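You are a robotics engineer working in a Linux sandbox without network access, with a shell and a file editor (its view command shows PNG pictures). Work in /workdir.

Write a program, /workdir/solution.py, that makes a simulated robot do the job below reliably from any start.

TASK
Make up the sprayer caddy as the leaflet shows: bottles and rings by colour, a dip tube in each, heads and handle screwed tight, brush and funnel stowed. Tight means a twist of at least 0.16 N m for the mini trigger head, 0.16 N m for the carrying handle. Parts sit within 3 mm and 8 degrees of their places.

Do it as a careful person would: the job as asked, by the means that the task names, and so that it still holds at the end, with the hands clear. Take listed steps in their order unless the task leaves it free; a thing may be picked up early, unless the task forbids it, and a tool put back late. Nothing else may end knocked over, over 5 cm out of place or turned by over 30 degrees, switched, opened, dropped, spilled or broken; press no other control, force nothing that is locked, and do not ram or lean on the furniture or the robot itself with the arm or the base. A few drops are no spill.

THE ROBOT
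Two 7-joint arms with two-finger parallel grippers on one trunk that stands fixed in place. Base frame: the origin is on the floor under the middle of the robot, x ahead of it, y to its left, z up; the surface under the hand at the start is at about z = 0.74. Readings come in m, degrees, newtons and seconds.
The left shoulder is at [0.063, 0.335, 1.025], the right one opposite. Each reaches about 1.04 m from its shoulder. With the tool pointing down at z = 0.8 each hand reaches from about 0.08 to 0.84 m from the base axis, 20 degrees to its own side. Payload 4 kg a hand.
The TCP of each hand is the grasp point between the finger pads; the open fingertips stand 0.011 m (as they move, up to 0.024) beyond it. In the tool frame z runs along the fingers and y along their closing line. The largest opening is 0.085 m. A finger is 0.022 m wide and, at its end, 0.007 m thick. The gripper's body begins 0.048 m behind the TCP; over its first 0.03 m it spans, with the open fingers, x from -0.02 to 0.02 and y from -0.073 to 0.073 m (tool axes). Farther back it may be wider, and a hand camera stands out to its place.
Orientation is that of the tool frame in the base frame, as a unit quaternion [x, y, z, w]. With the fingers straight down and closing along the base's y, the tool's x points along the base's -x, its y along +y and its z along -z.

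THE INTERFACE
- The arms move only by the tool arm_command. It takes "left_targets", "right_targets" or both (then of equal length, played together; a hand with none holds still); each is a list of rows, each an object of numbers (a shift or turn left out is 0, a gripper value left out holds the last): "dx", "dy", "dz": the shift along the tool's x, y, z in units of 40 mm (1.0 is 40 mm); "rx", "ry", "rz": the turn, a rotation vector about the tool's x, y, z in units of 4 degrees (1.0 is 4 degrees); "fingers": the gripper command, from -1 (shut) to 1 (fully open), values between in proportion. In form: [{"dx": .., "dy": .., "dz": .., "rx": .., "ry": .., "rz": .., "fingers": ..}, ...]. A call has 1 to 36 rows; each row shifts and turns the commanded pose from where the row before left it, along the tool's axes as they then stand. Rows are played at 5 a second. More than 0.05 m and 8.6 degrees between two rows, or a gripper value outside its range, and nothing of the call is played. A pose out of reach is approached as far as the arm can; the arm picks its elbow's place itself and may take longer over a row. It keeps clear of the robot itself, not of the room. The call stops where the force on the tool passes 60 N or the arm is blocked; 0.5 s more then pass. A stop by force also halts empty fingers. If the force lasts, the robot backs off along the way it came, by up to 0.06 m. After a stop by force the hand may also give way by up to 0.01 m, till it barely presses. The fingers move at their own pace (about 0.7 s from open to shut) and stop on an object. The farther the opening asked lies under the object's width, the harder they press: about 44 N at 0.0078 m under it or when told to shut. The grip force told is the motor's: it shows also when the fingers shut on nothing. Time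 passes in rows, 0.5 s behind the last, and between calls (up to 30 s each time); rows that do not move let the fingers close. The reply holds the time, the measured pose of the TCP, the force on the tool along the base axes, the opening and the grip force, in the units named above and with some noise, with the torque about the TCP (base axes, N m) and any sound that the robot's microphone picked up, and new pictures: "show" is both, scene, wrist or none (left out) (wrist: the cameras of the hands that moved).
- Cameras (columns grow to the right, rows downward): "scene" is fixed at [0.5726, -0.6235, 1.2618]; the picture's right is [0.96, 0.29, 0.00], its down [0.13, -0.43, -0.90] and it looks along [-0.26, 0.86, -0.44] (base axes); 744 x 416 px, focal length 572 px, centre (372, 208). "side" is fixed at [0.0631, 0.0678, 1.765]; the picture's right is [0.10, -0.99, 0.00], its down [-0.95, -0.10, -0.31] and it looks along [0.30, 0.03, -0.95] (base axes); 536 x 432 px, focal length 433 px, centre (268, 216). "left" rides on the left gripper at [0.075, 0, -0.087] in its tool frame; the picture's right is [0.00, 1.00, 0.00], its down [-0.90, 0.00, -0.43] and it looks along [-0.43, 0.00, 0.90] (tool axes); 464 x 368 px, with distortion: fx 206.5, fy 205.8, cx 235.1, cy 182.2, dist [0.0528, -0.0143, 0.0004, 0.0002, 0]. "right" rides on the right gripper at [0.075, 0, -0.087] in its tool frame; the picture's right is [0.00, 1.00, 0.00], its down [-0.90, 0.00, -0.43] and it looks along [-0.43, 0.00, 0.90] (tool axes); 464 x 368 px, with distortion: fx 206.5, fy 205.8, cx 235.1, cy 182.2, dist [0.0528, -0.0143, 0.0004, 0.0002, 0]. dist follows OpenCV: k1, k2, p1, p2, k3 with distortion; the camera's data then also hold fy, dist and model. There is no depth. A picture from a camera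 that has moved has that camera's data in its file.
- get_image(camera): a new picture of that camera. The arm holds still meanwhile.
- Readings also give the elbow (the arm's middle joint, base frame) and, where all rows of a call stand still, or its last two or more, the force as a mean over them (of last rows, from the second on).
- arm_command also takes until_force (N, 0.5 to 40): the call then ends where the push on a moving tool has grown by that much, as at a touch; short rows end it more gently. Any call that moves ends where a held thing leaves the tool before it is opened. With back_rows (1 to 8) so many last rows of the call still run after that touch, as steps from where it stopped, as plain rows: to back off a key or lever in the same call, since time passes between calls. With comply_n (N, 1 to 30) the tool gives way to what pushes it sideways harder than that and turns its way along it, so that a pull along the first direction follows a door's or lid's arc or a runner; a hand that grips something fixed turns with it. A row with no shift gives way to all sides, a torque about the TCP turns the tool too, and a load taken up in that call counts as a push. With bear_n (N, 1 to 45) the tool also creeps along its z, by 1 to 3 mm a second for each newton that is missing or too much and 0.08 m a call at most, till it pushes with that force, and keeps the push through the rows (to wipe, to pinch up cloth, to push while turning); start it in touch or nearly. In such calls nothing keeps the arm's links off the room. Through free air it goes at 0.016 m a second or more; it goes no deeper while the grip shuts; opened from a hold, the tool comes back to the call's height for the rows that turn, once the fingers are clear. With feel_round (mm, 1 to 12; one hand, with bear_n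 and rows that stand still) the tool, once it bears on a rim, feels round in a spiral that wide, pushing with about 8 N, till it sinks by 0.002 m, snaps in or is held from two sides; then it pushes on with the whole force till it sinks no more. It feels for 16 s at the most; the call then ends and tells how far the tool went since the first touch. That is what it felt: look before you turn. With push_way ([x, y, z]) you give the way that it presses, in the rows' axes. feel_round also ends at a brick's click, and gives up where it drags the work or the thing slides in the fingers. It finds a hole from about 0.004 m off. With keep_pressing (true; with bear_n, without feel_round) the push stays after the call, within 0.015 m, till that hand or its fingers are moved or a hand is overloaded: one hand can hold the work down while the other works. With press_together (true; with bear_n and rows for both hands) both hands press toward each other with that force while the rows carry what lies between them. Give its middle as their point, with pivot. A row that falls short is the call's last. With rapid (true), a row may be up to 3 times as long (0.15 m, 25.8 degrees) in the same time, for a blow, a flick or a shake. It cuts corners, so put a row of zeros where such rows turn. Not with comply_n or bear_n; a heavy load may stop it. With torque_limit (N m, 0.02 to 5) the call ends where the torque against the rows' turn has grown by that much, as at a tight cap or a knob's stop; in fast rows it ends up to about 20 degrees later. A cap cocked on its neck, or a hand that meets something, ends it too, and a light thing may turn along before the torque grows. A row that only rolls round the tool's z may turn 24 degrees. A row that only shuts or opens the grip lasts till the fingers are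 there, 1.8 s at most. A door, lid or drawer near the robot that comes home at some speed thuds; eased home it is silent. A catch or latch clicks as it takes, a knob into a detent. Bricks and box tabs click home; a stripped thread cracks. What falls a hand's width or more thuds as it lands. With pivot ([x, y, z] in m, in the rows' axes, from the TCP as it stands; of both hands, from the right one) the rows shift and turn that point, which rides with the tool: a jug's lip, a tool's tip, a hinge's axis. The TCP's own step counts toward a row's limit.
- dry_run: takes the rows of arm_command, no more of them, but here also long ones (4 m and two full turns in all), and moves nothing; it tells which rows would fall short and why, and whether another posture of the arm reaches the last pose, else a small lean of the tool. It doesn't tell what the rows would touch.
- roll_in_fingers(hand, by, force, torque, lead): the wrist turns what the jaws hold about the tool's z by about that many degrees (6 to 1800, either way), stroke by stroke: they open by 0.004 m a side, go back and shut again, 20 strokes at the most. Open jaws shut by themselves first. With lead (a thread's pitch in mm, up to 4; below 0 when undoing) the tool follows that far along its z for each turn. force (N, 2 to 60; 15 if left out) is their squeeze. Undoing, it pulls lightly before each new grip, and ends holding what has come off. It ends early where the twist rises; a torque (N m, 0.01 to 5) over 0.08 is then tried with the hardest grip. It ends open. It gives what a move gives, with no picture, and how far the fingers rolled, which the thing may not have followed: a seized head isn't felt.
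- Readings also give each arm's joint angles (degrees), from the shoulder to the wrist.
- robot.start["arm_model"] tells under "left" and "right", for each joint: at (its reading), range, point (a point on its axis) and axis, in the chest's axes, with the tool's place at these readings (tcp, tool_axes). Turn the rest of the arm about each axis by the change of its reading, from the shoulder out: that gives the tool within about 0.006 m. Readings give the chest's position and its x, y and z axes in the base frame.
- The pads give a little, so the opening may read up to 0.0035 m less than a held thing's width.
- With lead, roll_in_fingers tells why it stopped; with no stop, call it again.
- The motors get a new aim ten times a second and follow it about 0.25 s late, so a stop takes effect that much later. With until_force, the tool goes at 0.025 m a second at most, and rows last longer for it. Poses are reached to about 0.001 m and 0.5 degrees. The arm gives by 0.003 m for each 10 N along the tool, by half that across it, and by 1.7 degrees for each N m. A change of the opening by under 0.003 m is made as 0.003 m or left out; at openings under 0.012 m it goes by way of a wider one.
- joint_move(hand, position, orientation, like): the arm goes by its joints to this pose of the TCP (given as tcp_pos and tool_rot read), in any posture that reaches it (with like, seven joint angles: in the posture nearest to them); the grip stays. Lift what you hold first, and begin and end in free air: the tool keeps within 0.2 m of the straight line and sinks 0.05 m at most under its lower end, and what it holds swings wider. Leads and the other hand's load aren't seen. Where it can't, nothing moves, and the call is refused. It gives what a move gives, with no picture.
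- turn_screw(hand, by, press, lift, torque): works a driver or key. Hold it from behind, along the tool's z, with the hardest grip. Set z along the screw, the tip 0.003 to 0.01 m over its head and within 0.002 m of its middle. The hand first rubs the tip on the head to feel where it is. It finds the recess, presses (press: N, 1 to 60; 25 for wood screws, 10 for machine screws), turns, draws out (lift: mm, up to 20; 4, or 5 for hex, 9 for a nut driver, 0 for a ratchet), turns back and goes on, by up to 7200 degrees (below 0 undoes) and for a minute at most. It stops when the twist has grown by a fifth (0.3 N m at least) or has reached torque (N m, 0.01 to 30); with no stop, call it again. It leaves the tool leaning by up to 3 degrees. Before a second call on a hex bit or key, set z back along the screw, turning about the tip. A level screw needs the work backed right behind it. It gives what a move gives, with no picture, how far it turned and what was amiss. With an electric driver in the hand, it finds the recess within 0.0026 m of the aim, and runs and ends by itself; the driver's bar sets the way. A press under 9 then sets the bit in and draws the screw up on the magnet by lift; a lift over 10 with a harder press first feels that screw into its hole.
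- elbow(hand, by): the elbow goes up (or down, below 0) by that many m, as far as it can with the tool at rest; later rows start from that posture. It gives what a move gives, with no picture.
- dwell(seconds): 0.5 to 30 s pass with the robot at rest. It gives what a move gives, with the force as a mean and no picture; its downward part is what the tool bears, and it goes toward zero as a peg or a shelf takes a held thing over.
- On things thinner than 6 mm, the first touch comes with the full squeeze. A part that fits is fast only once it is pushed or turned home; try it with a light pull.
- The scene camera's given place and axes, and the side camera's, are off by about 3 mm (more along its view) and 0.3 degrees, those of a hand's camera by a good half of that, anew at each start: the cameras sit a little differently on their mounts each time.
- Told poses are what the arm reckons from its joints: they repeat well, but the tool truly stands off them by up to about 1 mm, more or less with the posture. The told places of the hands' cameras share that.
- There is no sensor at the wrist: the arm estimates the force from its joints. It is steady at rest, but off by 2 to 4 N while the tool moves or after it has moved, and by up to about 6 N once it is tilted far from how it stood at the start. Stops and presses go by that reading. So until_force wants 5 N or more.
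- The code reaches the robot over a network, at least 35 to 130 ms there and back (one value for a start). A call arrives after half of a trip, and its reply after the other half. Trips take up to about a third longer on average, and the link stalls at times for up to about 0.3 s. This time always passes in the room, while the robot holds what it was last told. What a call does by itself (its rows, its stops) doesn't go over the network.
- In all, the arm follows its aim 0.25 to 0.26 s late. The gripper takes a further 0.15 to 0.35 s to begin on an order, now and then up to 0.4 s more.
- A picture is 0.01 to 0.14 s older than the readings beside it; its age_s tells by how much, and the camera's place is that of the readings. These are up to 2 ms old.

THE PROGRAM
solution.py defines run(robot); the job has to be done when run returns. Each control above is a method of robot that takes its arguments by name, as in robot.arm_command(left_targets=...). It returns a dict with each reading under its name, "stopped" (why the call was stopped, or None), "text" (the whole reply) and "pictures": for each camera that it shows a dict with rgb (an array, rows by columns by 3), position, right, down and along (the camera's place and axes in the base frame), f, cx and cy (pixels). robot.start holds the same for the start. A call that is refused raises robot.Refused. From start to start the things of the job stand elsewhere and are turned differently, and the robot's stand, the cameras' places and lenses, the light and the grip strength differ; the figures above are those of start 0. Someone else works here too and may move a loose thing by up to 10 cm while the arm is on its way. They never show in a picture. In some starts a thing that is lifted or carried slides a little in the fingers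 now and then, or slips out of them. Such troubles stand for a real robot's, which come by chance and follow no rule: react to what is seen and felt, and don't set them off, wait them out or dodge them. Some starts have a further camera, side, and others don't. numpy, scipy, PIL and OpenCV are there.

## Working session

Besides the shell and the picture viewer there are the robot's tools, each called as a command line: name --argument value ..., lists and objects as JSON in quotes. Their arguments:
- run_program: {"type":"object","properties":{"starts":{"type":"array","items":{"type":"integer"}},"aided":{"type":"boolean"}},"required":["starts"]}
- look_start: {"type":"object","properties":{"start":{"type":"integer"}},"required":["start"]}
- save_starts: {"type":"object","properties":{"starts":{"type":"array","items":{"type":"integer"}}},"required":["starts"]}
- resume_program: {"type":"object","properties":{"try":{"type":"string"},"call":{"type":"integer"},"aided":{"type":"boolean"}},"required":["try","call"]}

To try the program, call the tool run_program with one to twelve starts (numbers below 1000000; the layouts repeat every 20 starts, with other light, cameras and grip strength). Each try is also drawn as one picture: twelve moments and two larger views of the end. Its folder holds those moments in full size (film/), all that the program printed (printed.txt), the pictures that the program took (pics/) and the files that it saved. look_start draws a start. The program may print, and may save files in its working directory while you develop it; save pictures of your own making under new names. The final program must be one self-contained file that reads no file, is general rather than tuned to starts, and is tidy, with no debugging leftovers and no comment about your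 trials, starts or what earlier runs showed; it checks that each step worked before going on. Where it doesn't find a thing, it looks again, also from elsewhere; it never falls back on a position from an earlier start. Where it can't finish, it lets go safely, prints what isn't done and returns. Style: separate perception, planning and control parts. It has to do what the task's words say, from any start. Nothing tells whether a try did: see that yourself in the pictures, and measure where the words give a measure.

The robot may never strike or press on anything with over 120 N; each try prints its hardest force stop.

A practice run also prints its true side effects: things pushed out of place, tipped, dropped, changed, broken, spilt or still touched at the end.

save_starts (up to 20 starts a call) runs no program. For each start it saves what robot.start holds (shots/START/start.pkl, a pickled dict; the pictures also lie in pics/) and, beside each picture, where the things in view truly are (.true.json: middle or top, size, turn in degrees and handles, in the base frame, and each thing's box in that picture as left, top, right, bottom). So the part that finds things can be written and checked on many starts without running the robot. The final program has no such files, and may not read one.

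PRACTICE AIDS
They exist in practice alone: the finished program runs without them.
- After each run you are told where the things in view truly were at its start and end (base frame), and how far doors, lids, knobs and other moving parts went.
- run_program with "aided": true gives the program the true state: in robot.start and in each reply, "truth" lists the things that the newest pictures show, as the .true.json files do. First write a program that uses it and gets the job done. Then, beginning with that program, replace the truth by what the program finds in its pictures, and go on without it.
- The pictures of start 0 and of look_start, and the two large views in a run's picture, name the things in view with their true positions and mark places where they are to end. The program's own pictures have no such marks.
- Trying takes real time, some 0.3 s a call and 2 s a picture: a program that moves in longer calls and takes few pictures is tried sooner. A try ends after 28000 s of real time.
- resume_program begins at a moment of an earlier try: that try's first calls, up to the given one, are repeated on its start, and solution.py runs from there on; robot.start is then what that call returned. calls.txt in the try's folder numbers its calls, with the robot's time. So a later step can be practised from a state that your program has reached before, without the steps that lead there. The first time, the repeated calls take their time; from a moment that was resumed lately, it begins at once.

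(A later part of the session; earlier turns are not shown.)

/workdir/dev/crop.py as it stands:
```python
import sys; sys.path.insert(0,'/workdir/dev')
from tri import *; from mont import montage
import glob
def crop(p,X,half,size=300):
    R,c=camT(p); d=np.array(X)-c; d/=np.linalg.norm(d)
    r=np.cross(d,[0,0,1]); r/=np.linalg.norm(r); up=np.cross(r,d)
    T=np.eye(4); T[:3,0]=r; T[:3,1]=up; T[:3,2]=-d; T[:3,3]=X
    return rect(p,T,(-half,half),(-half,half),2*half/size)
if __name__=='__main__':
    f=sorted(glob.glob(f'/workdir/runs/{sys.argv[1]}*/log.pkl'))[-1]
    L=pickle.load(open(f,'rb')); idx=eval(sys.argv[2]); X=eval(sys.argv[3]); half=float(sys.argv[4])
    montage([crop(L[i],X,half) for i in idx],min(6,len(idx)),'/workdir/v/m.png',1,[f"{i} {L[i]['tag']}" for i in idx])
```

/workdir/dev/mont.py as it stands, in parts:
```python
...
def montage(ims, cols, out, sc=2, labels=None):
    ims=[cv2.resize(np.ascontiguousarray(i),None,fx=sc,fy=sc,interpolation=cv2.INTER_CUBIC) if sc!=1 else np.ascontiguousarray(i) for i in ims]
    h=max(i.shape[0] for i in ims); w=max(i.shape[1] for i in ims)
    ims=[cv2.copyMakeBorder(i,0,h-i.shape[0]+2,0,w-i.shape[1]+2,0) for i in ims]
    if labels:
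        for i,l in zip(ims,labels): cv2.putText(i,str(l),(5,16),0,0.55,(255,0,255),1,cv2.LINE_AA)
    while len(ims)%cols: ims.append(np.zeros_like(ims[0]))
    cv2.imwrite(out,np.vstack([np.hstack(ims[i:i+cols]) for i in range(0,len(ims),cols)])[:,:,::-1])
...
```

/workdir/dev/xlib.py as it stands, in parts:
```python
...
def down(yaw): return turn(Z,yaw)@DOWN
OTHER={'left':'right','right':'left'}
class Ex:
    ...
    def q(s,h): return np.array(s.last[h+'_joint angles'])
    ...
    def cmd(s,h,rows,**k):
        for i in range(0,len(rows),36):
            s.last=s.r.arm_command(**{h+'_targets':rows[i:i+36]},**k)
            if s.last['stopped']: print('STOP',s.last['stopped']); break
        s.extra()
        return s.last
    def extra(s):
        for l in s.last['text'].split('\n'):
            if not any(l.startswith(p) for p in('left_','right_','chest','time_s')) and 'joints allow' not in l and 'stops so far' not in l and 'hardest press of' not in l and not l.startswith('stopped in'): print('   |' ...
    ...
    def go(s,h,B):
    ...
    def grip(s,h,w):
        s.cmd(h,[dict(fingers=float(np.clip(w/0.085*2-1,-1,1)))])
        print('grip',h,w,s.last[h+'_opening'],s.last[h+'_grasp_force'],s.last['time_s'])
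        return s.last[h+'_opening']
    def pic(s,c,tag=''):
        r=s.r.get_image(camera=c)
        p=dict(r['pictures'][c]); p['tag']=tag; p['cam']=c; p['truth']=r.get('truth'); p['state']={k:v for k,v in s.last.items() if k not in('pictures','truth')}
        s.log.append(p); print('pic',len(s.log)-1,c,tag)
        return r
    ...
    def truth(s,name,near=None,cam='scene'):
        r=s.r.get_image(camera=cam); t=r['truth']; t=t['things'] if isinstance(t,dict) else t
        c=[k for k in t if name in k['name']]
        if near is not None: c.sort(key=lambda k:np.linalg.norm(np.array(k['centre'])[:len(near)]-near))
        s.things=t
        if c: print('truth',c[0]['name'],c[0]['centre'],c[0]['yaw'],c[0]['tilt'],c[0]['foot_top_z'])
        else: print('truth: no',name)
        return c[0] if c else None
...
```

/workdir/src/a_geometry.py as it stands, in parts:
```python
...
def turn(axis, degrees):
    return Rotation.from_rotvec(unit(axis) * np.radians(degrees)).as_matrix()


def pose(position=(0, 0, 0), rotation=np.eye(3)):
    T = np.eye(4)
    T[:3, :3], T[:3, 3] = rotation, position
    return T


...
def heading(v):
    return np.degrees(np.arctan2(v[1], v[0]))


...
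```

View /workdir/v/m.png

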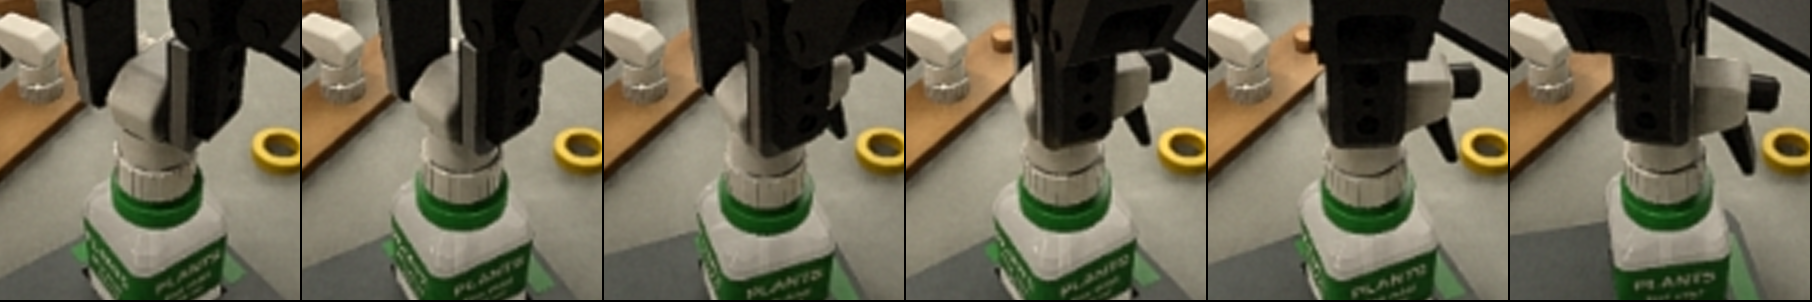

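```bash
cd /workdir; cat > dev/x6.py <<'E'
def main(x,robot):
    h='right'
    x.cmd(h,[{'rz':2.}]*4+[{'dx':0.}]*2)
    for k in range(22):
        x.last=robot.arm_command(right_targets=[{'rz':3/4}]+[{'dx':0.}]*3)
        T=x.T(h); print(k,'yaw %.1f z %.4f'%(heading(T[:3,0]),T[2,3]),'F',x.last['right_force'],'M',x.last['right_torque'],x.last['right_opening'])
        if k%2: 
            x.truth('caddy'); print([(t['centre'],t['yaw']) for t in x.things if 'green sq' in t['name']])
E
cat src/a_geometry.py src/d_arm.py dev/xlib.py dev/x6.py > solution.py
```

```text
(no output)
```

resume_program --try "011_start0" --call 146 --aided true

```text
start 0: the program ran to its end; ended at 261 s after 34 calls; force stops 0; side effects: cd head1 is still touched; picture: runs/013_start0/film.png
truly, at the start (base frame, m): sprayer caddy middle [0.434, 0.188, 0.765], turned -93.0 degrees; blue square bottle middle [0.281, 0.458, 0.79], turned 3.0 degrees; blue neck ring middle [0.299, 0.25, 0.744], turned 65.0 degrees; dip tube middle [0.505, -0.152, 0.799], turned 85.0 degrees; red square bottle middle [0.335, 0.344, 0.79], turned -74.0 degrees; red neck ring middle [0.246, 0.369, 0.744], turned 121.0 degrees; dip tube middle [0.469, -0.149, 0.799], turned 85.0 degrees; yellow square bottle middle [0.456, 0.36, 0.79], turned -153.0 degrees; yellow neck ring middle [0.251, 0.103, 0.744], turned 88.0 degrees; dip tube middle [0.433, -0.146, 0.799], turned 85.0 degrees; green square bottle middle [0.358, 0.409, 0.79], turned 90.0 degrees; green neck ring middle [0.249, 0.161, 0.744], turned 91.0 degrees; dip tube middle [0.397, -0.143, 0.799], turned 85.0 degrees; neck brush middle [0.357, -0.14, 0.798], turned 85.0 degrees; mini funnel middle [0.307, -0.136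, 0.78], turned 85.0 degrees; mini trigger head middle [0.484, 0.002, 0.758], turned 165.0 degrees
truly, at the end (base frame, m): sprayer caddy middle [0.445, 0.172, 0.765], turned -114.0 degrees; blue square bottle middle [0.281, 0.458, 0.79], turned 3.0 degrees; blue neck ring middle [0.299, 0.25, 0.744], turned 65.0 degrees; dip tube middle [0.505, -0.152, 0.799], turned 85.0 degrees; red square bottle middle [0.335, 0.344, 0.79], turned -74.0 degrees; red neck ring middle [0.246, 0.369, 0.744], turned 121.0 degrees; dip tube middle [0.469, -0.149, 0.799], turned 85.0 degrees; yellow square bottle middle [0.456, 0.36, 0.79], turned -153.0 degrees; yellow neck ring middle [0.251, 0.103, 0.744], turned 88.0 degrees; dip tube middle [0.433, -0.146, 0.799], turned 85.0 degrees; green square bottle middle [0.38, 0.145, 0.797], turned 64.0 degrees; green neck ring middle [0.38, 0.145, 0.829], turned 66.0 degrees; dip tube middle [0.381, 0.145, 0.813], turned 50.0 degrees; neck brush middle [0.357, -0.14, 0.798], turned 85.0 degrees; mini funnel middle [0.308, -0.136, 0.78], turned 85.0 degrees; mini trigger head middle [0.484, 0.002, 0.758], turned 165.0 degrees
0.5, 0.4] M [0.11, -0.64, 0.25] 0.018
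1 yaw 14.9 z 0.8881 F [0.7, 1.2, -0.2] M [-0.04, -0.39, 0.16] 0.018
truth sprayer caddy [0.433, 0.189, 0.765] -94.0 0 [0.74, 0.79]
[([0.38, 0.143, 0.797], 84.0)]
2 yaw 12.1 z 0.8881 F [-0.1, -0.5, -0.7] M [0.33, -0.36, 0.11] 0.018
3 yaw 8.9 z 0.8882 F [2.7, -0.4, 0.1] M [0.01, -0.32, 0.03] 0.018
truth sprayer caddy [0.433, 0.189, 0.765] -94.0 0 [0.74, 0.79]
[([0.38, 0.143, 0.797], 84.0)]
4 yaw 6.1 z 0.8880 F [1.6, -0.1, 0.4] M [0.22, 0.04, 0.2] 0.018
5 yaw 3.2 z 0.8880 F [-0.3, -0.5, -0.5] M [0.16, 0.06, 0.15] 0.018
truth sprayer caddy [0.432, 0.189, 0.765] -94.0 0 [0.74, 0.79]
[([0.38, 0.143, 0.797], 84.0)]
6 yaw 0.3 z 0.8880 F [-0.8, -0.9, 0.0] M [0.19, -0.09, 0.25] 0.018
7 yaw -3.0 z 0.8880 F [0.5, 0.9, -0.7] M [-0.08, -0.03, 0.14] 0.018
truth sprayer caddy [0.432, 0.189, 0.765] -94.0 0 [0.74, 0.79]
[([0.38, 0.143, 0.797], 83.0)]
8 yaw -5.8 z 0.8880 F [-1.2, -1.1, 0.8] M [0.34, -0.14, 0.18] 0.018
9 yaw -8.7 z 0.8880 F [0.8, 1.0, 0.3] M [-0.01, 0.0, 0.19] 0.018
truth sprayer caddy [0.432, 0.19, 0.765] -95.0 0 [0.74, 0.79]
[([0.379, 0.144, 0.797], 83.0)]
10 yaw -11.6 z 0.8878 F [-1.4, 1.1, 0.2] M [-0.02, -0.08, 0.21] 0.018
11 yaw -14.6 z 0.8879 F [0.5, 1.3, 0.6] M [0.31, 0.11, 0.28] 0.018
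truth sprayer caddy [0.433, 0.19, 0.765] -96.0 0 [0.74, 0.79]
[([0.379, 0.145, 0.797], 82.0)]
12 yaw -17.6 z 0.8879 F [-0.8, 1.3, 0.6] M [0.2, -0.41, 0.19] 0.018
13 yaw -20.6 z 0.8880 F [-1.2, 2.1, 0.6] M [0.56, -0.27, 0.27] 0.018
truth sprayer caddy [0.434, 0.188, 0.765] -98.0 0 [0.74, 0.79]
[([0.379, 0.145, 0.797], 80.0)]
14 yaw -23.5 z 0.8880 F [-0.9, 1.0, -1.5] M [0.4, -0.17, 0.35] 0.018
15 yaw -26.7 z 0.8879 F [-0.1, 1.7, 1.8] M [0.42, -0.31, 0.23] 0.018
truth sprayer caddy [0.438, 0.185, 0.765] -102.0 0 [0.74, 0.79]
[([0.38, 0.145, 0.797], 76.0)]
16 yaw -29.4 z 0.8879 F [0.1, 1.2, 0.3] M [0.51, -0.17, 0.29] 0.018
17 yaw -32.6 z 0.8881 F [-0.9, 2.4, -1.0] M [0.31, -0.06, 0.4] 0.018
truth sprayer caddy [0.44, 0.181, 0.765] -106.0 0 [0.74, 0.79]
[([0.38, 0.146, 0.797], 72.0)]
18 yaw -35.7 z 0.8881 F [0.0, 2.0, -0.6] M [0.4, -0.2, 0.28] 0.018
19 yaw -38.5 z 0.8881 F [-0.9, 3.6, 1.2] M [0.03, -0.07, 0.29] 0.018
truth sprayer caddy [0.442, 0.177, 0.765] -109.0 0 [0.74, 0.79]
[([0.38, 0.146, 0.797], 68.0)]
20 yaw -41.7 z 0.8879 F [0.1, 2.9, -0.5] M [0.18, -0.04, 0.51] 0.018
21 yaw -44.5 z 0.8881 F [0.2, 2.1, 0.0] M [0.27, -0.13, 0.23] 0.018
truth sprayer caddy [0.445, 0.172, 0.765] -114.0 0 [0.74, 0.79]
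[([0.38, 0.145, 0.797], 64.0)]
```

```bash
cd /workdir; head -24 runs/013_start0/printed.txt | cut -c1-420
```

```text
0 yaw 17.9 z 0.8882 F [1.7, -0.5, 0.4] M [0.11, -0.64, 0.25] 0.018
1 yaw 14.9 z 0.8881 F [0.7, 1.2, -0.2] M [-0.04, -0.39, 0.16] 0.018
truth sprayer caddy [0.433, 0.189, 0.765] -94.0 0 [0.74, 0.79]
[([0.38, 0.143, 0.797], 84.0)]
2 yaw 12.1 z 0.8881 F [-0.1, -0.5, -0.7] M [0.33, -0.36, 0.11] 0.018
3 yaw 8.9 z 0.8882 F [2.7, -0.4, 0.1] M [0.01, -0.32, 0.03] 0.018
truth sprayer caddy [0.433, 0.189, 0.765] -94.0 0 [0.74, 0.79]
[([0.38, 0.143, 0.797], 84.0)]
4 yaw 6.1 z 0.8880 F [1.6, -0.1, 0.4] M [0.22, 0.04, 0.2] 0.018
5 yaw 3.2 z 0.8880 F [-0.3, -0.5, -0.5] M [0.16, 0.06, 0.15] 0.018
truth sprayer caddy [0.432, 0.189, 0.765] -94.0 0 [0.74, 0.79]
[([0.38, 0.143, 0.797], 84.0)]
6 yaw 0.3 z 0.8880 F [-0.8, -0.9, 0.0] M [0.19, -0.09, 0.25] 0.018
7 yaw -3.0 z 0.8880 F [0.5, 0.9, -0.7] M [-0.08, -0.03, 0.14] 0.018
truth sprayer caddy [0.432, 0.189, 0.765] -94.0 0 [0.74, 0.79]
[([0.38, 0.143, 0.797], 83.0)]
8 yaw -5.8 z 0.8880 F [-1.2, -1.1, 0.8] M [0.34, -0.14, 0.18] 0.018
9 yaw -8.7 z 0.8880 F [0.8, 1.0, 0.3] M [-0.01, 0.0, 0.19] 0.018
truth sprayer caddy [0.432, 0.19, 0.765] -95.0 0 [0.74, 0.79]
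[([0.379, 0.144, 0.797], 83.0)]
10 yaw -11.6 z 0.8878 F [-1.4, 1.1, 0.2] M [-0.02, -0.08, 0.21] 0.018
11 yaw -14.6 z 0.8879 F [0.5, 1.3, 0.6] M [0.31, 0.11, 0.28] 0.018
truth sprayer caddy [0.433, 0.19, 0.765] -96.0 0 [0.74, 0.79]
[([0.379, 0.145, 0.797], 82.0)]
```

```bash
cd /workdir; cat > dev/x6.py <<'E'
def main(x,robot):
    h='right'
    x.cmd(h,[{'rz':2.}]*4+[{'dx':0.}]*2)
    for k in range(14):
        x.last=robot.arm_command(right_targets=[{'rz':1.}]*2+[{'dx':0.}]*2,bear_n=15); x.extra()
        T=x.T(h); print(k,'t',x.last['time_s'],'yaw %.1f z %.4f'%(heading(T[:3,0]),T[2,3]),'F',x.last['right_force'],'M',x.last['right_torque'],x.last['right_opening'],time.strftime('%X'))
        if k%3==1: 
            x.truth('caddy')
        if x.last['right_torque'][2]>1.3: break
    x.pic('left')
E
cat src/a_geometry.py src/d_arm.py dev/xlib.py dev/x6.py > solution.py
```

```text
(no output)
```

resume_program --try "011_start0" --call 146 --aided true

```text
start 0: the program ran to its end; ended at 249 s after 21 calls; force stops 0; side effects: cd head1 is still touched; picture: runs/014_start0/film.png
truly, at the start (base frame, m): sprayer caddy middle [0.434, 0.188, 0.765], turned -93.0 degrees; blue square bottle middle [0.281, 0.458, 0.79], turned 3.0 degrees; blue neck ring middle [0.299, 0.25, 0.744], turned 65.0 degrees; dip tube middle [0.505, -0.152, 0.799], turned 85.0 degrees; red square bottle middle [0.335, 0.344, 0.79], turned -74.0 degrees; red neck ring middle [0.246, 0.369, 0.744], turned 121.0 degrees; dip tube middle [0.469, -0.149, 0.799], turned 85.0 degrees; yellow square bottle middle [0.456, 0.36, 0.79], turned -153.0 degrees; yellow neck ring middle [0.251, 0.103, 0.744], turned 88.0 degrees; dip tube middle [0.433, -0.146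, 0.799], turned 85.0 degrees; green square bottle middle [0.358, 0.409, 0.79], turned 90.0 degrees; green neck ring middle [0.249, 0.161, 0.744], turned 91.0 degrees; dip tube middle [0.397, -0.143, 0.799], turned 85.0 degrees; neck brush middle [0.357, -0.14, 0.798], turned 85.0 degrees; mini funnel middle [0.307, -0.136, 0.78], turned 85.0 degrees; mini trigger head middle [0.484, 0.002, 0.758], turned 165.0 degrees
truly, at the end (base frame, m): sprayer caddy middle [0.453, 0.152, 0.765], turned -129.0 degrees; blue square bottle middle [0.281, 0.458, 0.79], turned 3.0 degrees; blue neck ring middle [0.299, 0.25, 0.744], turned 65.0 degrees; dip tube middle [0.505, -0.152, 0.799], turned 85.0 degrees; red square bottle middle [0.335, 0.344, 0.79], turned -74.0 degrees; red neck ring middle [0.246, 0.369, 0.744], turned 121.0 degrees; dip tube middle [0.469, -0.149, 0.799], turned 85.0 degrees; yellow square bottle middle [0.456, 0.36, 0.79], turned -153.0 degrees; yellow neck ring middle [0.251, 0.103, 0.744], turned 88.0 degrees; dip tube middle [0.433, -0.146, 0.799], turned 85.0 degrees; green square bottle middle [0.382, 0.145, 0.796], turned 47.0 degrees; green neck ring middle [0.382, 0.144, 0.828], turned 50.0 degrees; dip tube middle [0.382, 0.145, 0.812], turned 35.0 degrees; neck brush middle [0.357, -0.14, 0.798], turned 85.0 degrees; mini funnel middle [0.308, -0.136, 0.78], turned 85.0 degrees; mini trigger head middle [0.481, -0.006, 0.757], turned 172.0 degrees
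0 t 229.8 yaw 13.2 z 0.8879 F [-1.1, -2.4, 15.1] M [-0.23, -0.31, 0.02] 0.018 08:42:01
1 t 231.2 yaw 5.2 z 0.8877 F [-1.2, -2.8, 14.2] M [-0.46, -0.22, 0.24] 0.018 08:42:05
truth sprayer caddy [0.433, 0.189, 0.765] -94.0 0 [0.74, 0.79]
2 t 232.8 yaw -2.9 z 0.8876 F [0.3, -4.1, 14.5] M [-0.22, 0.11, 0.19] 0.018 08:42:10
3 t 234.2 yaw -10.6 z 0.8876 F [-0.5, -4.8, 16.7] M [-0.11, -0.21, 0.19] 0.018 08:42:14
4 t 235.6 yaw -18.4 z 0.8875 F [-2.1, -4.3, 14.3] M [-0.24, -0.12, 0.31] 0.018 08:42:17
truth sprayer caddy [0.433, 0.189, 0.765] -94.0 0 [0.74, 0.79]
5 t 237.1 yaw -26.4 z 0.8876 F [-0.2, -4.5, 15.2] M [-0.3, -0.17, 0.36] 0.018 08:42:22
6 t 238.5 yaw -34.0 z 0.8876 F [-1.9, -4.7, 14.8] M [-0.26, -0.15, 0.53] 0.0185 08:42:26
7 t 239.9 yaw -41.7 z 0.8875 F [-1.7, -3.6, 14.2] M [-0.35, -0.18, 0.58] 0.0185 08:42:30
truth sprayer caddy [0.433, 0.189, 0.765] -94.0 0 [0.74, 0.79]
8 t 241.4 yaw -49.5 z 0.8873 F [-2.4, -2.8, 14.2] M [-0.09, -0.34, 0.69] 0.0187 08:42:35
9 t 242.8 yaw -57.6 z 0.8871 F [-0.4, -0.6, 15.1] M [-0.33, -0.14, 0.84] 0.0187 08:42:39
10 t 244.2 yaw -65.5 z 0.8867 F [-0.6, -2.1, 15.5] M [0.1, -0.11, 0.77] 0.0187 08:42:43
truth sprayer caddy [0.444, 0.178, 0.765] -108.0 0 [0.74, 0.79]
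11 t 245.7 yaw -73.9 z 0.8868 F [2.1, -1.4, 14.4] M [-0.1, 0.07, 0.86] 0.0187 08:42:48
12 t 247.1 yaw -81.9 z 0.8867 F [0.5, -2.0, 16.0] M [-0.21, -0.25, 0.64] 0.0187 08:42:52
13 t 248.5 yaw -89.7 z 0.8867 F [-0.1, -2.2, 14.3] M [0.32, -0.3, 0.73] 0.0187 08:42:57
truth sprayer caddy [0.453, 0.152, 0.765] -129.0 0 [0.74, 0.79]
pic 0 left
```

```bash
cd /workdir; head -4 runs/014_start0/printed.txt | cut -c1-420
```

```text
0 t 229.8 yaw 13.2 z 0.8879 F [-1.1, -2.4, 15.1] M [-0.23, -0.31, 0.02] 0.018 08:42:01
1 t 231.2 yaw 5.2 z 0.8877 F [-1.2, -2.8, 14.2] M [-0.46, -0.22, 0.24] 0.018 08:42:05
truth sprayer caddy [0.433, 0.189, 0.765] -94.0 0 [0.74, 0.79]
2 t 232.8 yaw -2.9 z 0.8876 F [0.3, -4.1, 14.5] M [-0.22, 0.11, 0.19] 0.018 08:42:10
```

```bash
cd /workdir; cat > solution.py <<'E'
import time
def run(robot):
    print('begin',time.strftime('%X'))
    robot.dwell(seconds=20); print('dwelt',time.strftime('%X'))
    robot.arm_command(left_targets=[{'dz':-0.1},{'dz':0.1}]*18); print('moved',time.strftime('%X'))
    for i in range(5): robot.get_image(camera='left')
    print('pics',time.strftime('%X'))
    for i in range(10): robot.arm_command(left_targets=[{'dz':0.}])
    print('calls',time.strftime('%X'))
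E
```

```text
(no output)
```

run_program --starts '[1,2,3,4,5,6]' --aided true

```text
start 1: the program ran to its end; ended at 37 s after 17 calls; force stops 0; side effects: none; picture: runs/015_start1/film.png
truly, at the start (base frame, m): sprayer caddy middle [0.535, 0.205, 0.765], turned -66.0 degrees; blue square bottle middle [0.407, 0.527, 0.79], turned -144.0 degrees; blue neck ring middle [0.362, 0.214, 0.744], turned 90.0 degrees; dip tube middle [0.595, -0.113, 0.799], turned 91.0 degrees; red square bottle middle [0.412, 0.404, 0.79], turned -36.0 degrees; red neck ring middle [0.322, 0.347, 0.744], turned 127.0 degrees; dip tube middle [0.559, -0.113, 0.799], turned 91.0 degrees; yellow square bottle middle [0.551, 0.377, 0.79], turned -96.0 degrees; yellow neck ring middle [0.379, 0.137, 0.744], turned 1.0 degrees; dip tube middle [0.523, -0.114, 0.799], turned 91.0 degrees; green square bottle middle [0.53, 0.461, 0.79], turned 33.0 degrees; green neck ring middle [0.34, 0.286, 0.744], turned -32.0 degrees; dip tube middle [0.487, -0.114, 0.799], turned 91.0 degrees; neck brush middle [0.447, -0.115, 0.798], turned 91.0 degrees; mini funnel middle [0.397, -0.115, 0.78], turned 91.0 degrees; mini trigger head middle [0.536, -0.004, 0.753], turned -53.0 degrees
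truly, at the end (base frame, m): sprayer caddy middle [0.535, 0.205, 0.765], turned -66.0 degrees; blue square bottle middle [0.407, 0.527, 0.79], turned -144.0 degrees; blue neck ring middle [0.362, 0.214, 0.744], turned 90.0 degrees; dip tube middle [0.595, -0.113, 0.799], turned 91.0 degrees; red square bottle middle [0.412, 0.404, 0.79], turned -36.0 degrees; red neck ring middle [0.322, 0.347, 0.744], turned 127.0 degrees; dip tube middle [0.559, -0.113, 0.799], turned 91.0 degrees; yellow square bottle middle [0.551, 0.377, 0.79], turned -96.0 degrees; yellow neck ring middle [0.379, 0.137, 0.744], turned 1.0 degrees; dip tube middle [0.523, -0.114, 0.799], turned 91.0 degrees; green square bottle middle [0.53, 0.461, 0.79], turned 33.0 degrees; green neck ring middle [0.34, 0.286, 0.744], turned -32.0 degrees; dip tube middle [0.487, -0.114, 0.799], turned 91.0 degrees; neck brush middle [0.447, -0.115, 0.798], turned 91.0 degrees; mini funnel middle [0.397, -0.115, 0.78], turned 91.0 degrees; mini trigger head middle [0.536, -0.004, 0.753], turned -53.0 degrees
begin 08:45:01
dwelt 08:45:17
moved 08:45:25
pics 08:45:30
calls 08:45:40

start 2: the program ran to its end; ended at 37 s after 17 calls; force stops 0; side effects: none; picture: runs/015_start2/film.png
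truly, at the start (base frame, m): sprayer caddy middle [0.566, 0.142, 0.765], turned -79.0 degrees; blue square bottle middle [0.4, 0.456, 0.79], turned 164.0 degrees; blue neck ring middle [0.391, 0.126, 0.744], turned -143.0 degrees; dip tube middle [0.631, -0.158, 0.799], turned 88.0 degrees; red square bottle middle [0.41, 0.189, 0.79], turned 13.0 degrees; red neck ring middle [0.368, 0.352, 0.744], turned 9.0 degrees; dip tube middle [0.595, -0.156, 0.799], turned 88.0 degrees; yellow square bottle middle [0.507, 0.294, 0.79], turned -71.0 degrees; yellow neck ring middle [0.34, 0.062, 0.744], turned -150.0 degrees; dip tube middle [0.559, -0.155, 0.799], turned 88.0 degrees; green square bottle middle [0.491, 0.405, 0.79], turned 136.0 degrees; green neck ring middle [0.34, 0.19, 0.744], turned -21.0 degrees; dip tube middle [0.523, -0.154, 0.799], turned 88.0 degrees; neck brush middle [0.483, -0.153, 0.798], turned 88.0 degrees; mini funnel middle [0.395, -0.143, 0.772], turned -2.0 degrees; mini trigger head middle [0.62, -0.037, 0.761], turned -113.0 degrees
truly, at the end (base frame, m): sprayer caddy middle [0.566, 0.142, 0.765], turned -79.0 degrees; blue square bottle middle [0.4, 0.456, 0.79], turned 164.0 degrees; blue neck ring middle [0.391, 0.126, 0.744], turned -143.0 degrees; dip tube middle [0.631, -0.158, 0.799], turned 88.0 degrees; red square bottle middle [0.41, 0.189, 0.79], turned 13.0 degrees; red neck ring middle [0.368, 0.352, 0.744], turned 9.0 degrees; dip tube middle [0.595, -0.156, 0.799], turned 88.0 degrees; yellow square bottle middle [0.507, 0.294, 0.79], turned -71.0 degrees; yellow neck ring middle [0.34, 0.062, 0.744], turned -150.0 degrees; dip tube middle [0.559, -0.155, 0.799], turned 88.0 degrees; green square bottle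 middle [0.491, 0.405, 0.79], turned 136.0 degrees; green neck ring middle [0.34, 0.19, 0.744], turned -21.0 degrees; dip tube middle [0.523, -0.154, 0.799], turned 88.0 degrees; neck brush middle [0.483, -0.153, 0.798], turned 88.0 degrees; mini funnel middle [0.395, -0.143, 0.772], turned -2.0 degrees; mini trigger head middle [0.62, -0.037, 0.761], turned -113.0 degrees
begin 08:45:36
dwelt 08:45:53
moved 08:46:01
pics 08:46:05
calls 08:46:14

start 3: the program ran to its end; ended at 38 s after 17 calls; force stops 0; side effects: none; picture: runs/015_start3/film.png
truly, at the start (base frame, m): sprayer caddy middle [0.525, 0.15, 0.765], turned -90.0 degrees; blue square bottle middle [0.379, 0.448, 0.79], turned -163.0 degrees; blue neck ring middle [0.334, 0.164, 0.744], turned -132.0 degrees; dip tube middle [0.597, -0.115, 0.799], turned 93.0 degrees; red square bottle middle [0.432, 0.345, 0.79], turned -41.0 degrees; red neck ring middle [0.364, 0.309, 0.744], turned -98.0 degrees; dip tube middle [0.561, -0.117, 0.799], turned 93.0 degrees; yellow square bottle middle [0.577, 0.319, 0.79], turned 59.0 degrees; yellow neck ring middle [0.319, 0.101, 0.744], turned 50.0 degrees; dip tube middle [0.525, -0.118, 0.799], turned 93.0 degrees; green square bottle middle [0.527, 0.403, 0.79], turned 39.0 degrees; green neck ring middle [0.421, 0.277, 0.744], turned -74.0 degrees; dip tube middle [0.489, -0.12, 0.799], turned 93.0 degrees; neck brush middle [0.449, -0.122, 0.798], turned 93.0 degrees; mini funnel middle [0.368, -0.1, 0.774], turned 167.0 degrees; mini trigger head middle [0.65, -0.02, 0.752], turned 47.0 degrees
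truly, at the end (base frame, m): sprayer caddy middle [0.525, 0.15, 0.765], turned -90.0 degrees; blue square bottle middle [0.379, 0.448, 0.79], turned -163.0 degrees; blue neck ring middle [0.334, 0.164, 0.744], turned -132.0 degrees; dip tube middle [0.597, -0.115, 0.799], turned 93.0 degrees; red square bottle middle [0.432, 0.345, 0.79], turned -41.0 degrees; red neck ring middle [0.364, 0.309, 0.744], turned -98.0 degrees; dip tube middle [0.561, -0.117, 0.799], turned 93.0 degrees; yellow square bottle middle [0.577, 0.319, 0.79], turned 59.0 degrees; yellow neck ring middle [0.319, 0.101, 0.744], turned 50.0 degrees; dip tube middle [0.525, -0.118, 0.799], turned 93.0 degrees; green square bottle middle [0.527, 0.403, 0.79], turned 39.0 degrees; green neck ring middle [0.421, 0.277, 0.744], turned -74.0 degrees; dip tube middle [0.489, -0.12, 0.799], turned 93.0 degrees; neck brush middle [0.449, -0.122, 0.798], turned 93.0 degrees; mini funnel middle [0.368, -0.1, 0.774], turned 167.0 degrees; mini trigger head middle [0.65, -0.02, 0.752], turned 47.0 degrees
begin 08:44:58
dwelt 08:45:14
moved 08:45:22
pics 08:45:26
calls 08:45:37

start 4: the program ran to its end; ended at 37 s after 17 calls; force stops 0; side effects: none; picture: runs/015_start4/film.png
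truly, at the start (base frame, m): sprayer caddy middle [0.552, 0.173, 0.765], turned 89.0 degrees; blue square bottle middle [0.425, 0.491, 0.79], turned -106.0 degrees; blue neck ring middle [0.316, 0.135, 0.744], turned -168.0 degrees; dip tube middle [0.66, -0.09, 0.799], turned 93.0 degrees; red square bottle middle [0.357, 0.236, 0.79], turned -179.0 degrees; red neck ring middle [0.331, 0.348, 0.744], turned -17.0 degrees; dip tube middle [0.624, -0.092, 0.799], turned 93.0 degrees; yellow square bottle middle [0.551, 0.315, 0.79], turned -62.0 degrees; yellow neck ring middle [0.418, 0.087, 0.744], turned -91.0 degrees; dip tube middle [0.588, -0.094, 0.799], turned 93.0 degrees; green square bottle middle [0.435, 0.305, 0.79], turned 164.0 degrees; green neck ring middle [0.399, 0.395, 0.744], turned 67.0 degrees; dip tube middle [0.552, -0.096, 0.799], turned 93.0 degrees; neck brush middle [0.512, -0.099, 0.798], turned 93.0 degrees; mini funnel middle [0.462, -0.102, 0.78], turned 93.0 degrees; mini trigger head middle [0.649, 0.021, 0.752], turned 86.0 degrees
truly, at the end (base frame, m): sprayer caddy middle [0.552, 0.173, 0.765], turned 89.0 degrees; blue square bottle middle [0.425, 0.491, 0.79], turned -106.0 degrees; blue neck ring middle [0.316, 0.135, 0.744], turned -168.0 degrees; dip tube middle [0.66, -0.09, 0.799], turned 93.0 degrees; red square bottle middle [0.357, 0.236, 0.79], turned -179.0 degrees; red neck ring middle [0.331, 0.348, 0.744], turned -17.0 degrees; dip tube middle [0.624, -0.092, 0.799], turned 93.0 degrees; yellow square bottle middle [0.551, 0.315, 0.79], turned -62.0 degrees; yellow neck ring middle [0.418, 0.087, 0.744], turned -91.0 degrees; dip tube middle [0.588, -0.094, 0.799], turned 93.0 degrees; green square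 bottle middle [0.435, 0.305, 0.79], turned 164.0 degrees; green neck ring middle [0.399, 0.395, 0.744], turned 67.0 degrees; dip tube middle [0.552, -0.096, 0.799], turned 93.0 degrees; neck brush middle [0.512, -0.099, 0.798], turned 93.0 degrees; mini funnel middle [0.462, -0.102, 0.78], turned 93.0 degrees; mini trigger head middle [0.649, 0.021, 0.752], turned 86.0 degrees
begin 08:45:02
dwelt 08:45:18
moved 08:45:26
pics 08:45:32
calls 08:45:42

start 5: the program ran to its end; ended at 37 s after 17 calls; force stops 0; side effects: none; picture: runs/015_start5/film.png
truly, at the start (base frame, m): sprayer caddy middle [0.538, 0.087, 0.765], turned -91.0 degrees; blue square bottle middle [0.454, 0.432, 0.79], turned 125.0 degrees; blue neck ring middle [0.41, 0.159, 0.744], turned 76.0 degrees; dip tube middle [0.61, -0.195, 0.799], turned 90.0 degrees; red square bottle middle [0.433, 0.268, 0.79], turned -62.0 degrees; red neck ring middle [0.483, 0.335, 0.744], turned 93.0 degrees; dip tube middle [0.574, -0.195, 0.799], turned 90.0 degrees; yellow square bottle middle [0.51, 0.224, 0.79], turned -113.0 degrees; yellow neck ring middle [0.393, 0.078, 0.744], turned 62.0 degrees; dip tube middle [0.538, -0.195, 0.799], turned 90.0 degrees; green square bottle middle [0.534, 0.404, 0.79], turned -50.0 degrees; green neck ring middle [0.337, 0.228, 0.744], turned 165.0 degrees; dip tube middle [0.502, -0.195, 0.799], turned 90.0 degrees; neck brush middle [0.462, -0.195, 0.798], turned 90.0 degrees; mini funnel middle [0.358, -0.232, 0.772], turned 94.0 degrees; mini trigger head middle [0.63, -0.101, 0.752], turned -171.0 degrees
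truly, at the end (base frame, m): sprayer caddy middle [0.538, 0.087, 0.765], turned -91.0 degrees; blue square bottle middle [0.454, 0.432, 0.79], turned 125.0 degrees; blue neck ring middle [0.41, 0.159, 0.744], turned 76.0 degrees; dip tube middle [0.61, -0.195, 0.799], turned 90.0 degrees; red square bottle middle [0.433, 0.268, 0.79], turned -62.0 degrees; red neck ring middle [0.483, 0.335, 0.744], turned 93.0 degrees; dip tube middle [0.574, -0.195, 0.799], turned 90.0 degrees; yellow square bottle middle [0.51, 0.224, 0.79], turned -113.0 degrees; yellow neck ring middle [0.393, 0.078, 0.744], turned 62.0 degrees; dip tube middle [0.538, -0.195, 0.799], turned 90.0 degrees; green square bottle middle [0.534, 0.404, 0.79], turned -50.0 degrees; green neck ring middle [0.337, 0.228, 0.744], turned 165.0 degrees; dip tube middle [0.502, -0.195, 0.799], turned 90.0 degrees; neck brush middle [0.462, -0.195, 0.798], turned 90.0 degrees; mini funnel middle [0.358, -0.232, 0.772], turned 94.0 degrees; mini trigger head middle [0.63, -0.101, 0.752], turned -171.0 degrees
begin 08:45:38
dwelt 08:45:54
moved 08:46:02
pics 08:46:06
calls 08:46:15

start 6: the program ran to its end; ended at 36 s after 17 calls; force stops 0; side effects: none; picture: runs/015_start6/film.png
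truly, at the start (base frame, m): sprayer caddy middle [0.475, 0.1, 0.765], turned -90.0 degrees; blue square bottle middle [0.33, 0.39, 0.79], turned 85.0 degrees; blue neck ring middle [0.268, 0.126, 0.744], turned -78.0 degrees; dip tube middle [0.57, -0.202, 0.799], turned 89.0 degrees; red square bottle middle [0.408, 0.299, 0.79], turned 140.0 degrees; red neck ring middle [0.272, 0.291, 0.744], turned -74.0 degrees; dip tube middle [0.534, -0.202, 0.799], turned 89.0 degrees; yellow square bottle middle [0.516, 0.235, 0.79], turned 120.0 degrees; yellow neck ring middle [0.34, 0.113, 0.744], turned 106.0 degrees; dip tube middle [0.498, -0.201, 0.799], turned 89.0 degrees; green square bottle middle [0.442, 0.396, 0.79], turned 36.0 degrees; green neck ring middle [0.333, 0.236, 0.744], turned 101.0 degrees; dip tube middle [0.462, -0.2, 0.799], turned 89.0 degrees; neck brush middle [0.422, -0.2, 0.798], turned 89.0 degrees; mini funnel middle [0.357, -0.154, 0.772], turned 11.0 degrees; mini trigger head middle [0.502, -0.031, 0.756], turned 161.0 degrees
truly, at the end (base frame, m): sprayer caddy middle [0.475, 0.1, 0.765], turned -90.0 degrees; blue square bottle middle [0.33, 0.39, 0.79], turned 85.0 degrees; blue neck ring middle [0.268, 0.126, 0.744], turned -78.0 degrees; dip tube middle [0.57, -0.202, 0.799], turned 89.0 degrees; red square bottle middle [0.408, 0.299, 0.79], turned 140.0 degrees; red neck ring middle [0.272, 0.291, 0.744], turned -74.0 degrees; dip tube middle [0.534, -0.202, 0.799], turned 89.0 degrees; yellow square bottle middle [0.516, 0.235, 0.79], turned 120.0 degrees; yellow neck ring middle [0.34, 0.113, 0.744], turned 106.0 degrees; dip tube middle [0.498, -0.201, 0.799], turned 89.0 degrees; green square bottle middle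 [0.442, 0.396, 0.79], turned 36.0 degrees; green neck ring middle [0.333, 0.236, 0.744], turned 101.0 degrees; dip tube middle [0.462, -0.2, 0.799], turned 89.0 degrees; neck brush middle [0.422, -0.2, 0.798], turned 89.0 degrees; mini funnel middle [0.357, -0.154, 0.772], turned 11.0 degrees; mini trigger head middle [0.502, -0.031, 0.756], turned 161.0 degrees
begin 08:45:01
dwelt 08:45:17
moved 08:45:25
pics 08:45:31
calls 08:45:40
```

```bash
cd /workdir; python3 - <<'E'
import sys; sys.path.insert(0,'dev')
from crop import *
A=pickle.load(open('runs/006_start0/log.pkl','rb')); B=pickle.load(open('runs/004_start0/log.pkl','rb')); C=pickle.load(open('runs/003_start0/log.pkl','rb'))
L=[A[15],A[16],A[17],A[12],B[15],B[17],B[19],B[21],B[22],C[0],C[2],C[4]]
montage([p['rgb'] for p in L],4,'v/m.png',1,[p['tag'] for p in L])
E
```

```text
(no output)
```

View /workdir/v/m.png

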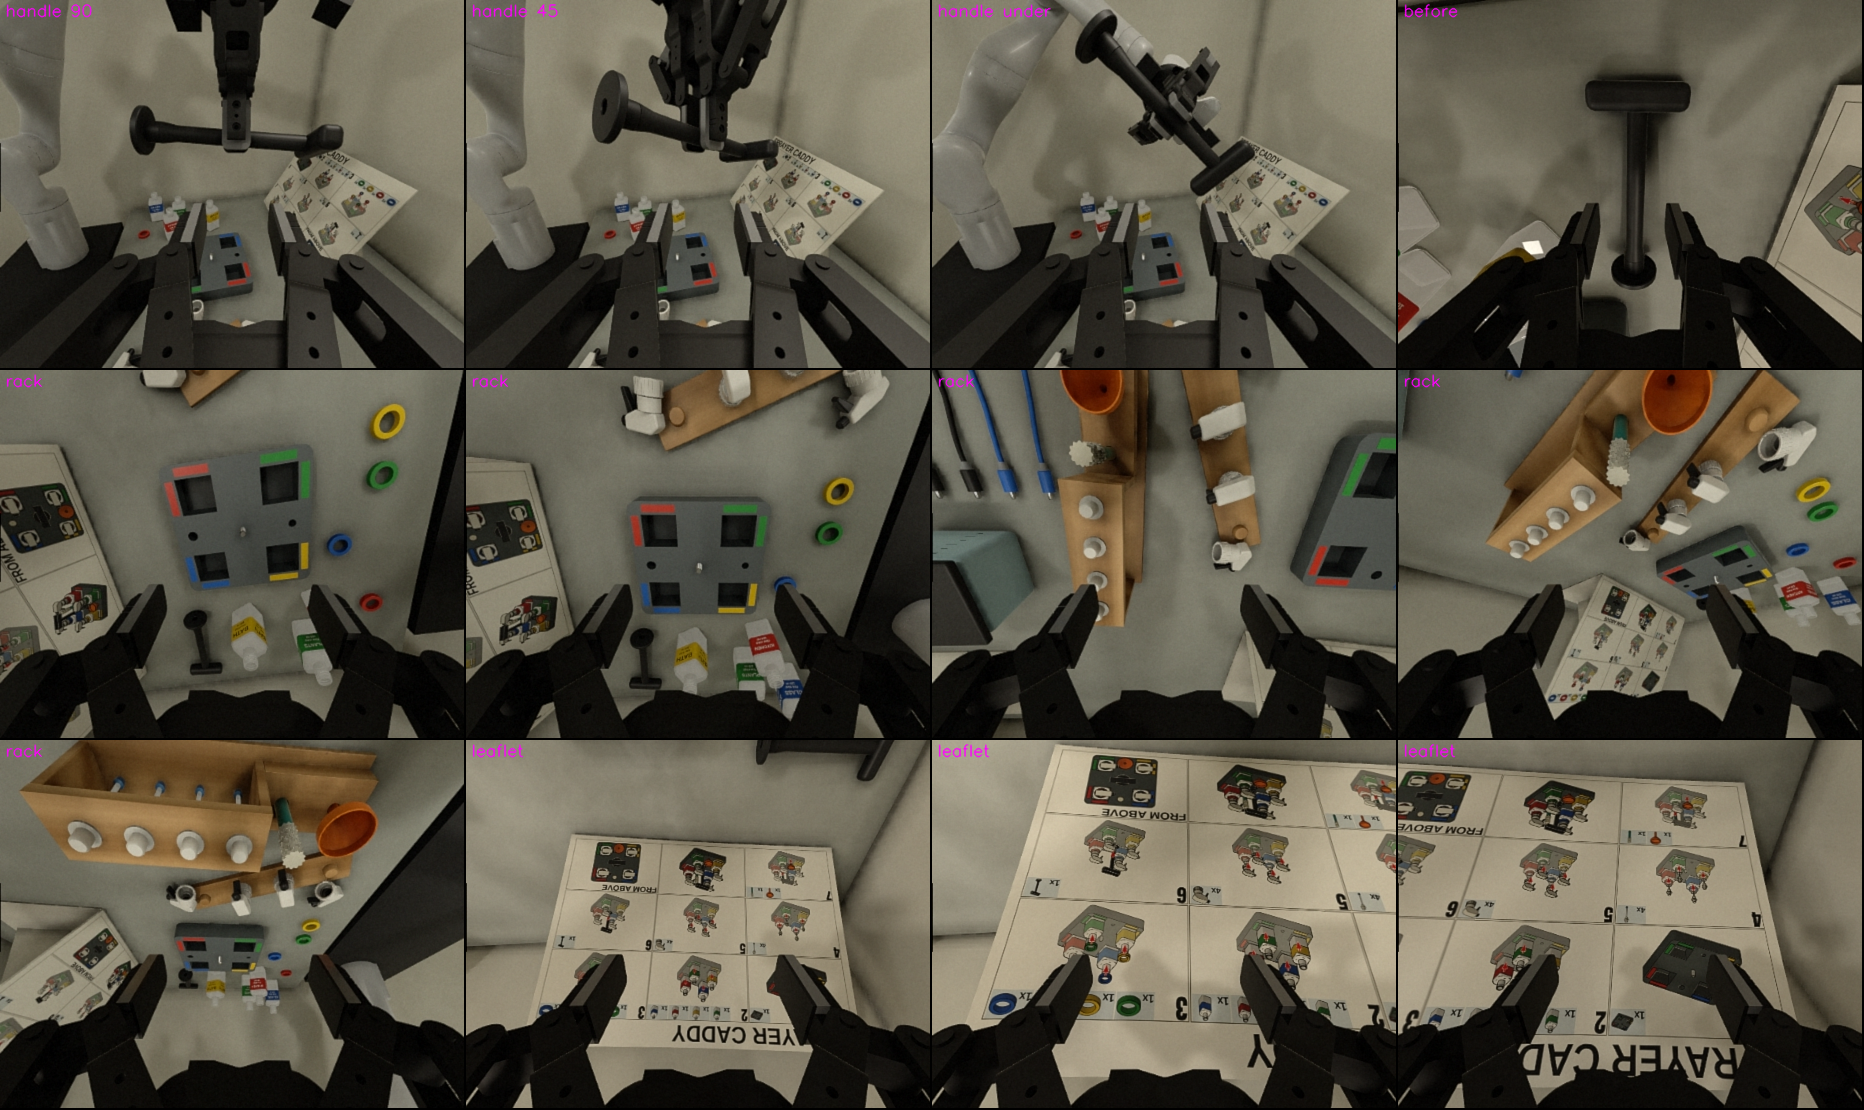

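```bash
cd /workdir; python3 - <<'E'
import pickle,numpy as np
for s in range(20):
    st=pickle.load(open(f'shots/{s}/start.pkl','rb'))
    print(s,np.round(st['left_tcp_pos'],2),np.round(st['left_joint angles']).astype(int),np.round(st['right_tcp_pos'],2),np.round(st['right_joint angles']).astype(int),list(st['pictures']))
E
cat > dev/x7.py <<'E'
def main(x,robot):
    t=robot.start['truth']; t=t['things'] if isinstance(t,dict) else t
    def tool(px,py,pz,pitch=0): return pose([px,py,pz],turn(Y,-pitch)@down(180))
    x.log.append(dict(tag='start',start={k:v for k,v in robot.start.items()}))
    x.go('right',tool(0.375,-0.22,1.02)); x.go('left',tool(0.375,0.42,1.02))
    for h in OTHER:
        x.last=robot.elbow(hand=h,by=0.3); print(x.q(h),x.last['time_s']); x.extra()
    x.pic('left','survey'); x.pic('right','survey')
    x.go('left',tool(0.49,0.42,1.0,25)); x.pic('left','survey')
    x.go('right',tool(0.51,-0.22,1.0,25)); x.pic('right','survey')
    x.go('left',tool(0.49,0.2,1.0,25)); x.pic('left','survey')
    x.go('left',tool(0.375,0.2,1.02)); x.pic('left','survey')
    x.grip('left',0.04); x.pic('left','fingers'); x.grip('left',0.015); x.pic('left','fingers'); x.grip('left',0.085)
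    cs=[k for k in t if 'caddy' in k['name']]; c=cs[0]['centre'] if cs else [0.5,0.15]
    x.go('left',tool(c[0]-0.04,c[1],0.885)); x.pic('left','close')
    x.go('left',tool(0.34,0.25,0.885)); x.pic('left','close')
    x.go('left',tool(0.52,0.42,0.885)); x.pic('left','close')
    x.go('left',tool(0.40,0.42,1.02))
    x.go('right',tool(0.51,-0.02,1.0,25)); x.pic('right','survey')
    x.go('right',tool(0.375,-0.02,1.02)); x.pic('right','survey')
    x.grip('right',0.04); x.pic('right','fingers'); x.grip('right',0.015); x.pic('right','fingers'); x.grip('right',0.085)
    for dx in (-0.16,-0.04,0.07):
        x.go('right',tool(c[0]+dx,c[1]-0.19,0.885)); x.pic('right','close')
    x.go('right',tool(c[0]-0.1,c[1]-0.33,0.9)); x.pic('right','close')
    x.pic('scene','end')
    print('.'*2400)
E
python3 - <<'E'
s=open('/workdir/dev/x7.py').read().replace("    print('.'*2400)\n","")
s=s.replace("def main(x,robot):","def main(x,robot):\n    import sys; sys.stdout=open('out.txt','w',buffering=1)")
open('/workdir/dev/x7.py','w').write(s)
E
cat src/a_geometry.py src/d_arm.py dev/xlib.py dev/x7.py > solution.py
```

```text
0 [0.5  0.4  1.01] [  29   27   58   90  -24   76 -148] [ 0.38 -0.01  1.06] [ 44  20  -2  80   1  80 134] ['scene', 'right', 'left', 'side']
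1 [0.48 0.4  1.01] [  28   23   55   92  -20   75 -150] [ 0.46 -0.07  1.07] [ 23  24 -16  73   7  84 141] ['scene', 'right', 'left', 'side']
2 [0.52 0.25 1.03] [-28  41 -74  79  39  88 137] [ 0.45 -0.1   1.07] [ 13  21 -26  77   9  84 141] ['scene', 'right', 'left', 'side']
3 [0.54 0.32 1.01] [  34   31   53   83  -25   78 -160] [ 0.37 -0.04  1.09] [ 43  16   1  80   0  85 138] ['scene', 'right', 'left', 'side']
4 [0.47 0.28 1.1 ] [-13  15 -26  82   7  85 167] [ 0.45 -0.09  1.09] [ 16  22 -25  72   9  88 140] ['scene', 'right', 'left', 'side']
5 [0.46 0.29 1.07] [-23  17 -39  87  11  80 163] [ 0.44 -0.13  1.04] [  0  22 -39  86  14  78 139] ['scene', 'right', 'left', 'side']
6 [0.48 0.25 1.07] [-25  24 -54  81  19  84 152] [ 0.45 -0.09  1.04] [ 16  23 -23  80   9  79 140] ['scene', 'right', 'left', 'side']
7 [0.52 0.35 1.07] [  36   30   67   78  -28   89 -153] [ 0.43 -0.15  1.09] [ -3  18 -40  81  12  85 143] ['scene', 'right', 'left', 'side']
8 [0.5  0.22 1.03] [-11  24 -38  83  15  78 152] [ 0.44 -0.14  1.09] [  3  19 -34  80  10  84 144] ['scene', 'right', 'left', 'side']
9 [0.5  0.22 1.03] [ -8  24 -35  83  14  77 153] [ 0.5  -0.22  1.03] [-22  33 -62  83  29  81 140] ['scene', 'right', 'left', 'side']
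10 [0.46 0.28 1.07] [-11  15 -23  86   6  80 168] [ 0.43 -0.16  1.08] [ -6  19 -44  82  13  84 143] ['scene', 'right', 'left', 'side']
11 [0.46 0.29 1.05] [  57   25   76   91  -25   83 -159] [ 0.44 -0.13  1.04] [  2  21 -37  86  12  77 141] ['scene', 'right', 'left', 'side']
12 [0.49 0.23 1.07] [ -4  20 -24  80   8  81 160] [ 0.43 -0.15  1.06] [ -6  19 -43  86  13  80 142] ['scene', 'right', 'left', 'side']
13 [0.48 0.25 1.07] [ -4  18 -21  81   6  82 164] [ 0.5  -0.22  1.05] [-23  32 -63  81  28  84 141] ['scene', 'right', 'left', 'side']
14 [0.49 0.24 1.01] [-15  24 -39  88  15  73 154] [ 0.44 -0.12  1.08] [  6  20 -32  78  11  85 142] ['scene', 'right', 'left', 'side']
15 [0.47 0.27 1.03] [-18  19 -36  90  12  75 160] [ 0.43 -0.16  1.09] [ -9  18 -45  82  12  85 144] ['scene', 'right', 'left', 'side']
16 [0.54 0.42 1.  ] [  22   35   57   81  -29   80 -144] [ 0.46 -0.05  0.99] [ 24  28 -18  81   9  72 138] ['scene', 'right', 'left', 'side']
17 [0.5  0.2  1.04] [-15  30 -52  79  24  82 144] [ 0.51 -0.19  1.  ] [-13  32 -49  83  24  76 142] ['scene', 'right', 'left', 'side']
18 [0.49 0.23 1.04] [ -8  22 -30  84  11  77 157] [ 0.45 -0.1   1.06] [ 15  22 -23  78   8  82 142] ['scene', 'right', 'left', 'side']
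19 [0.49 0.39 1.08] [  32   24   62   82  -21   87 -151] [ 0.45 -0.08  1.03] [ 13  25 -30  81  13  77 137] ['scene', 'right', 'left', 'side']
```

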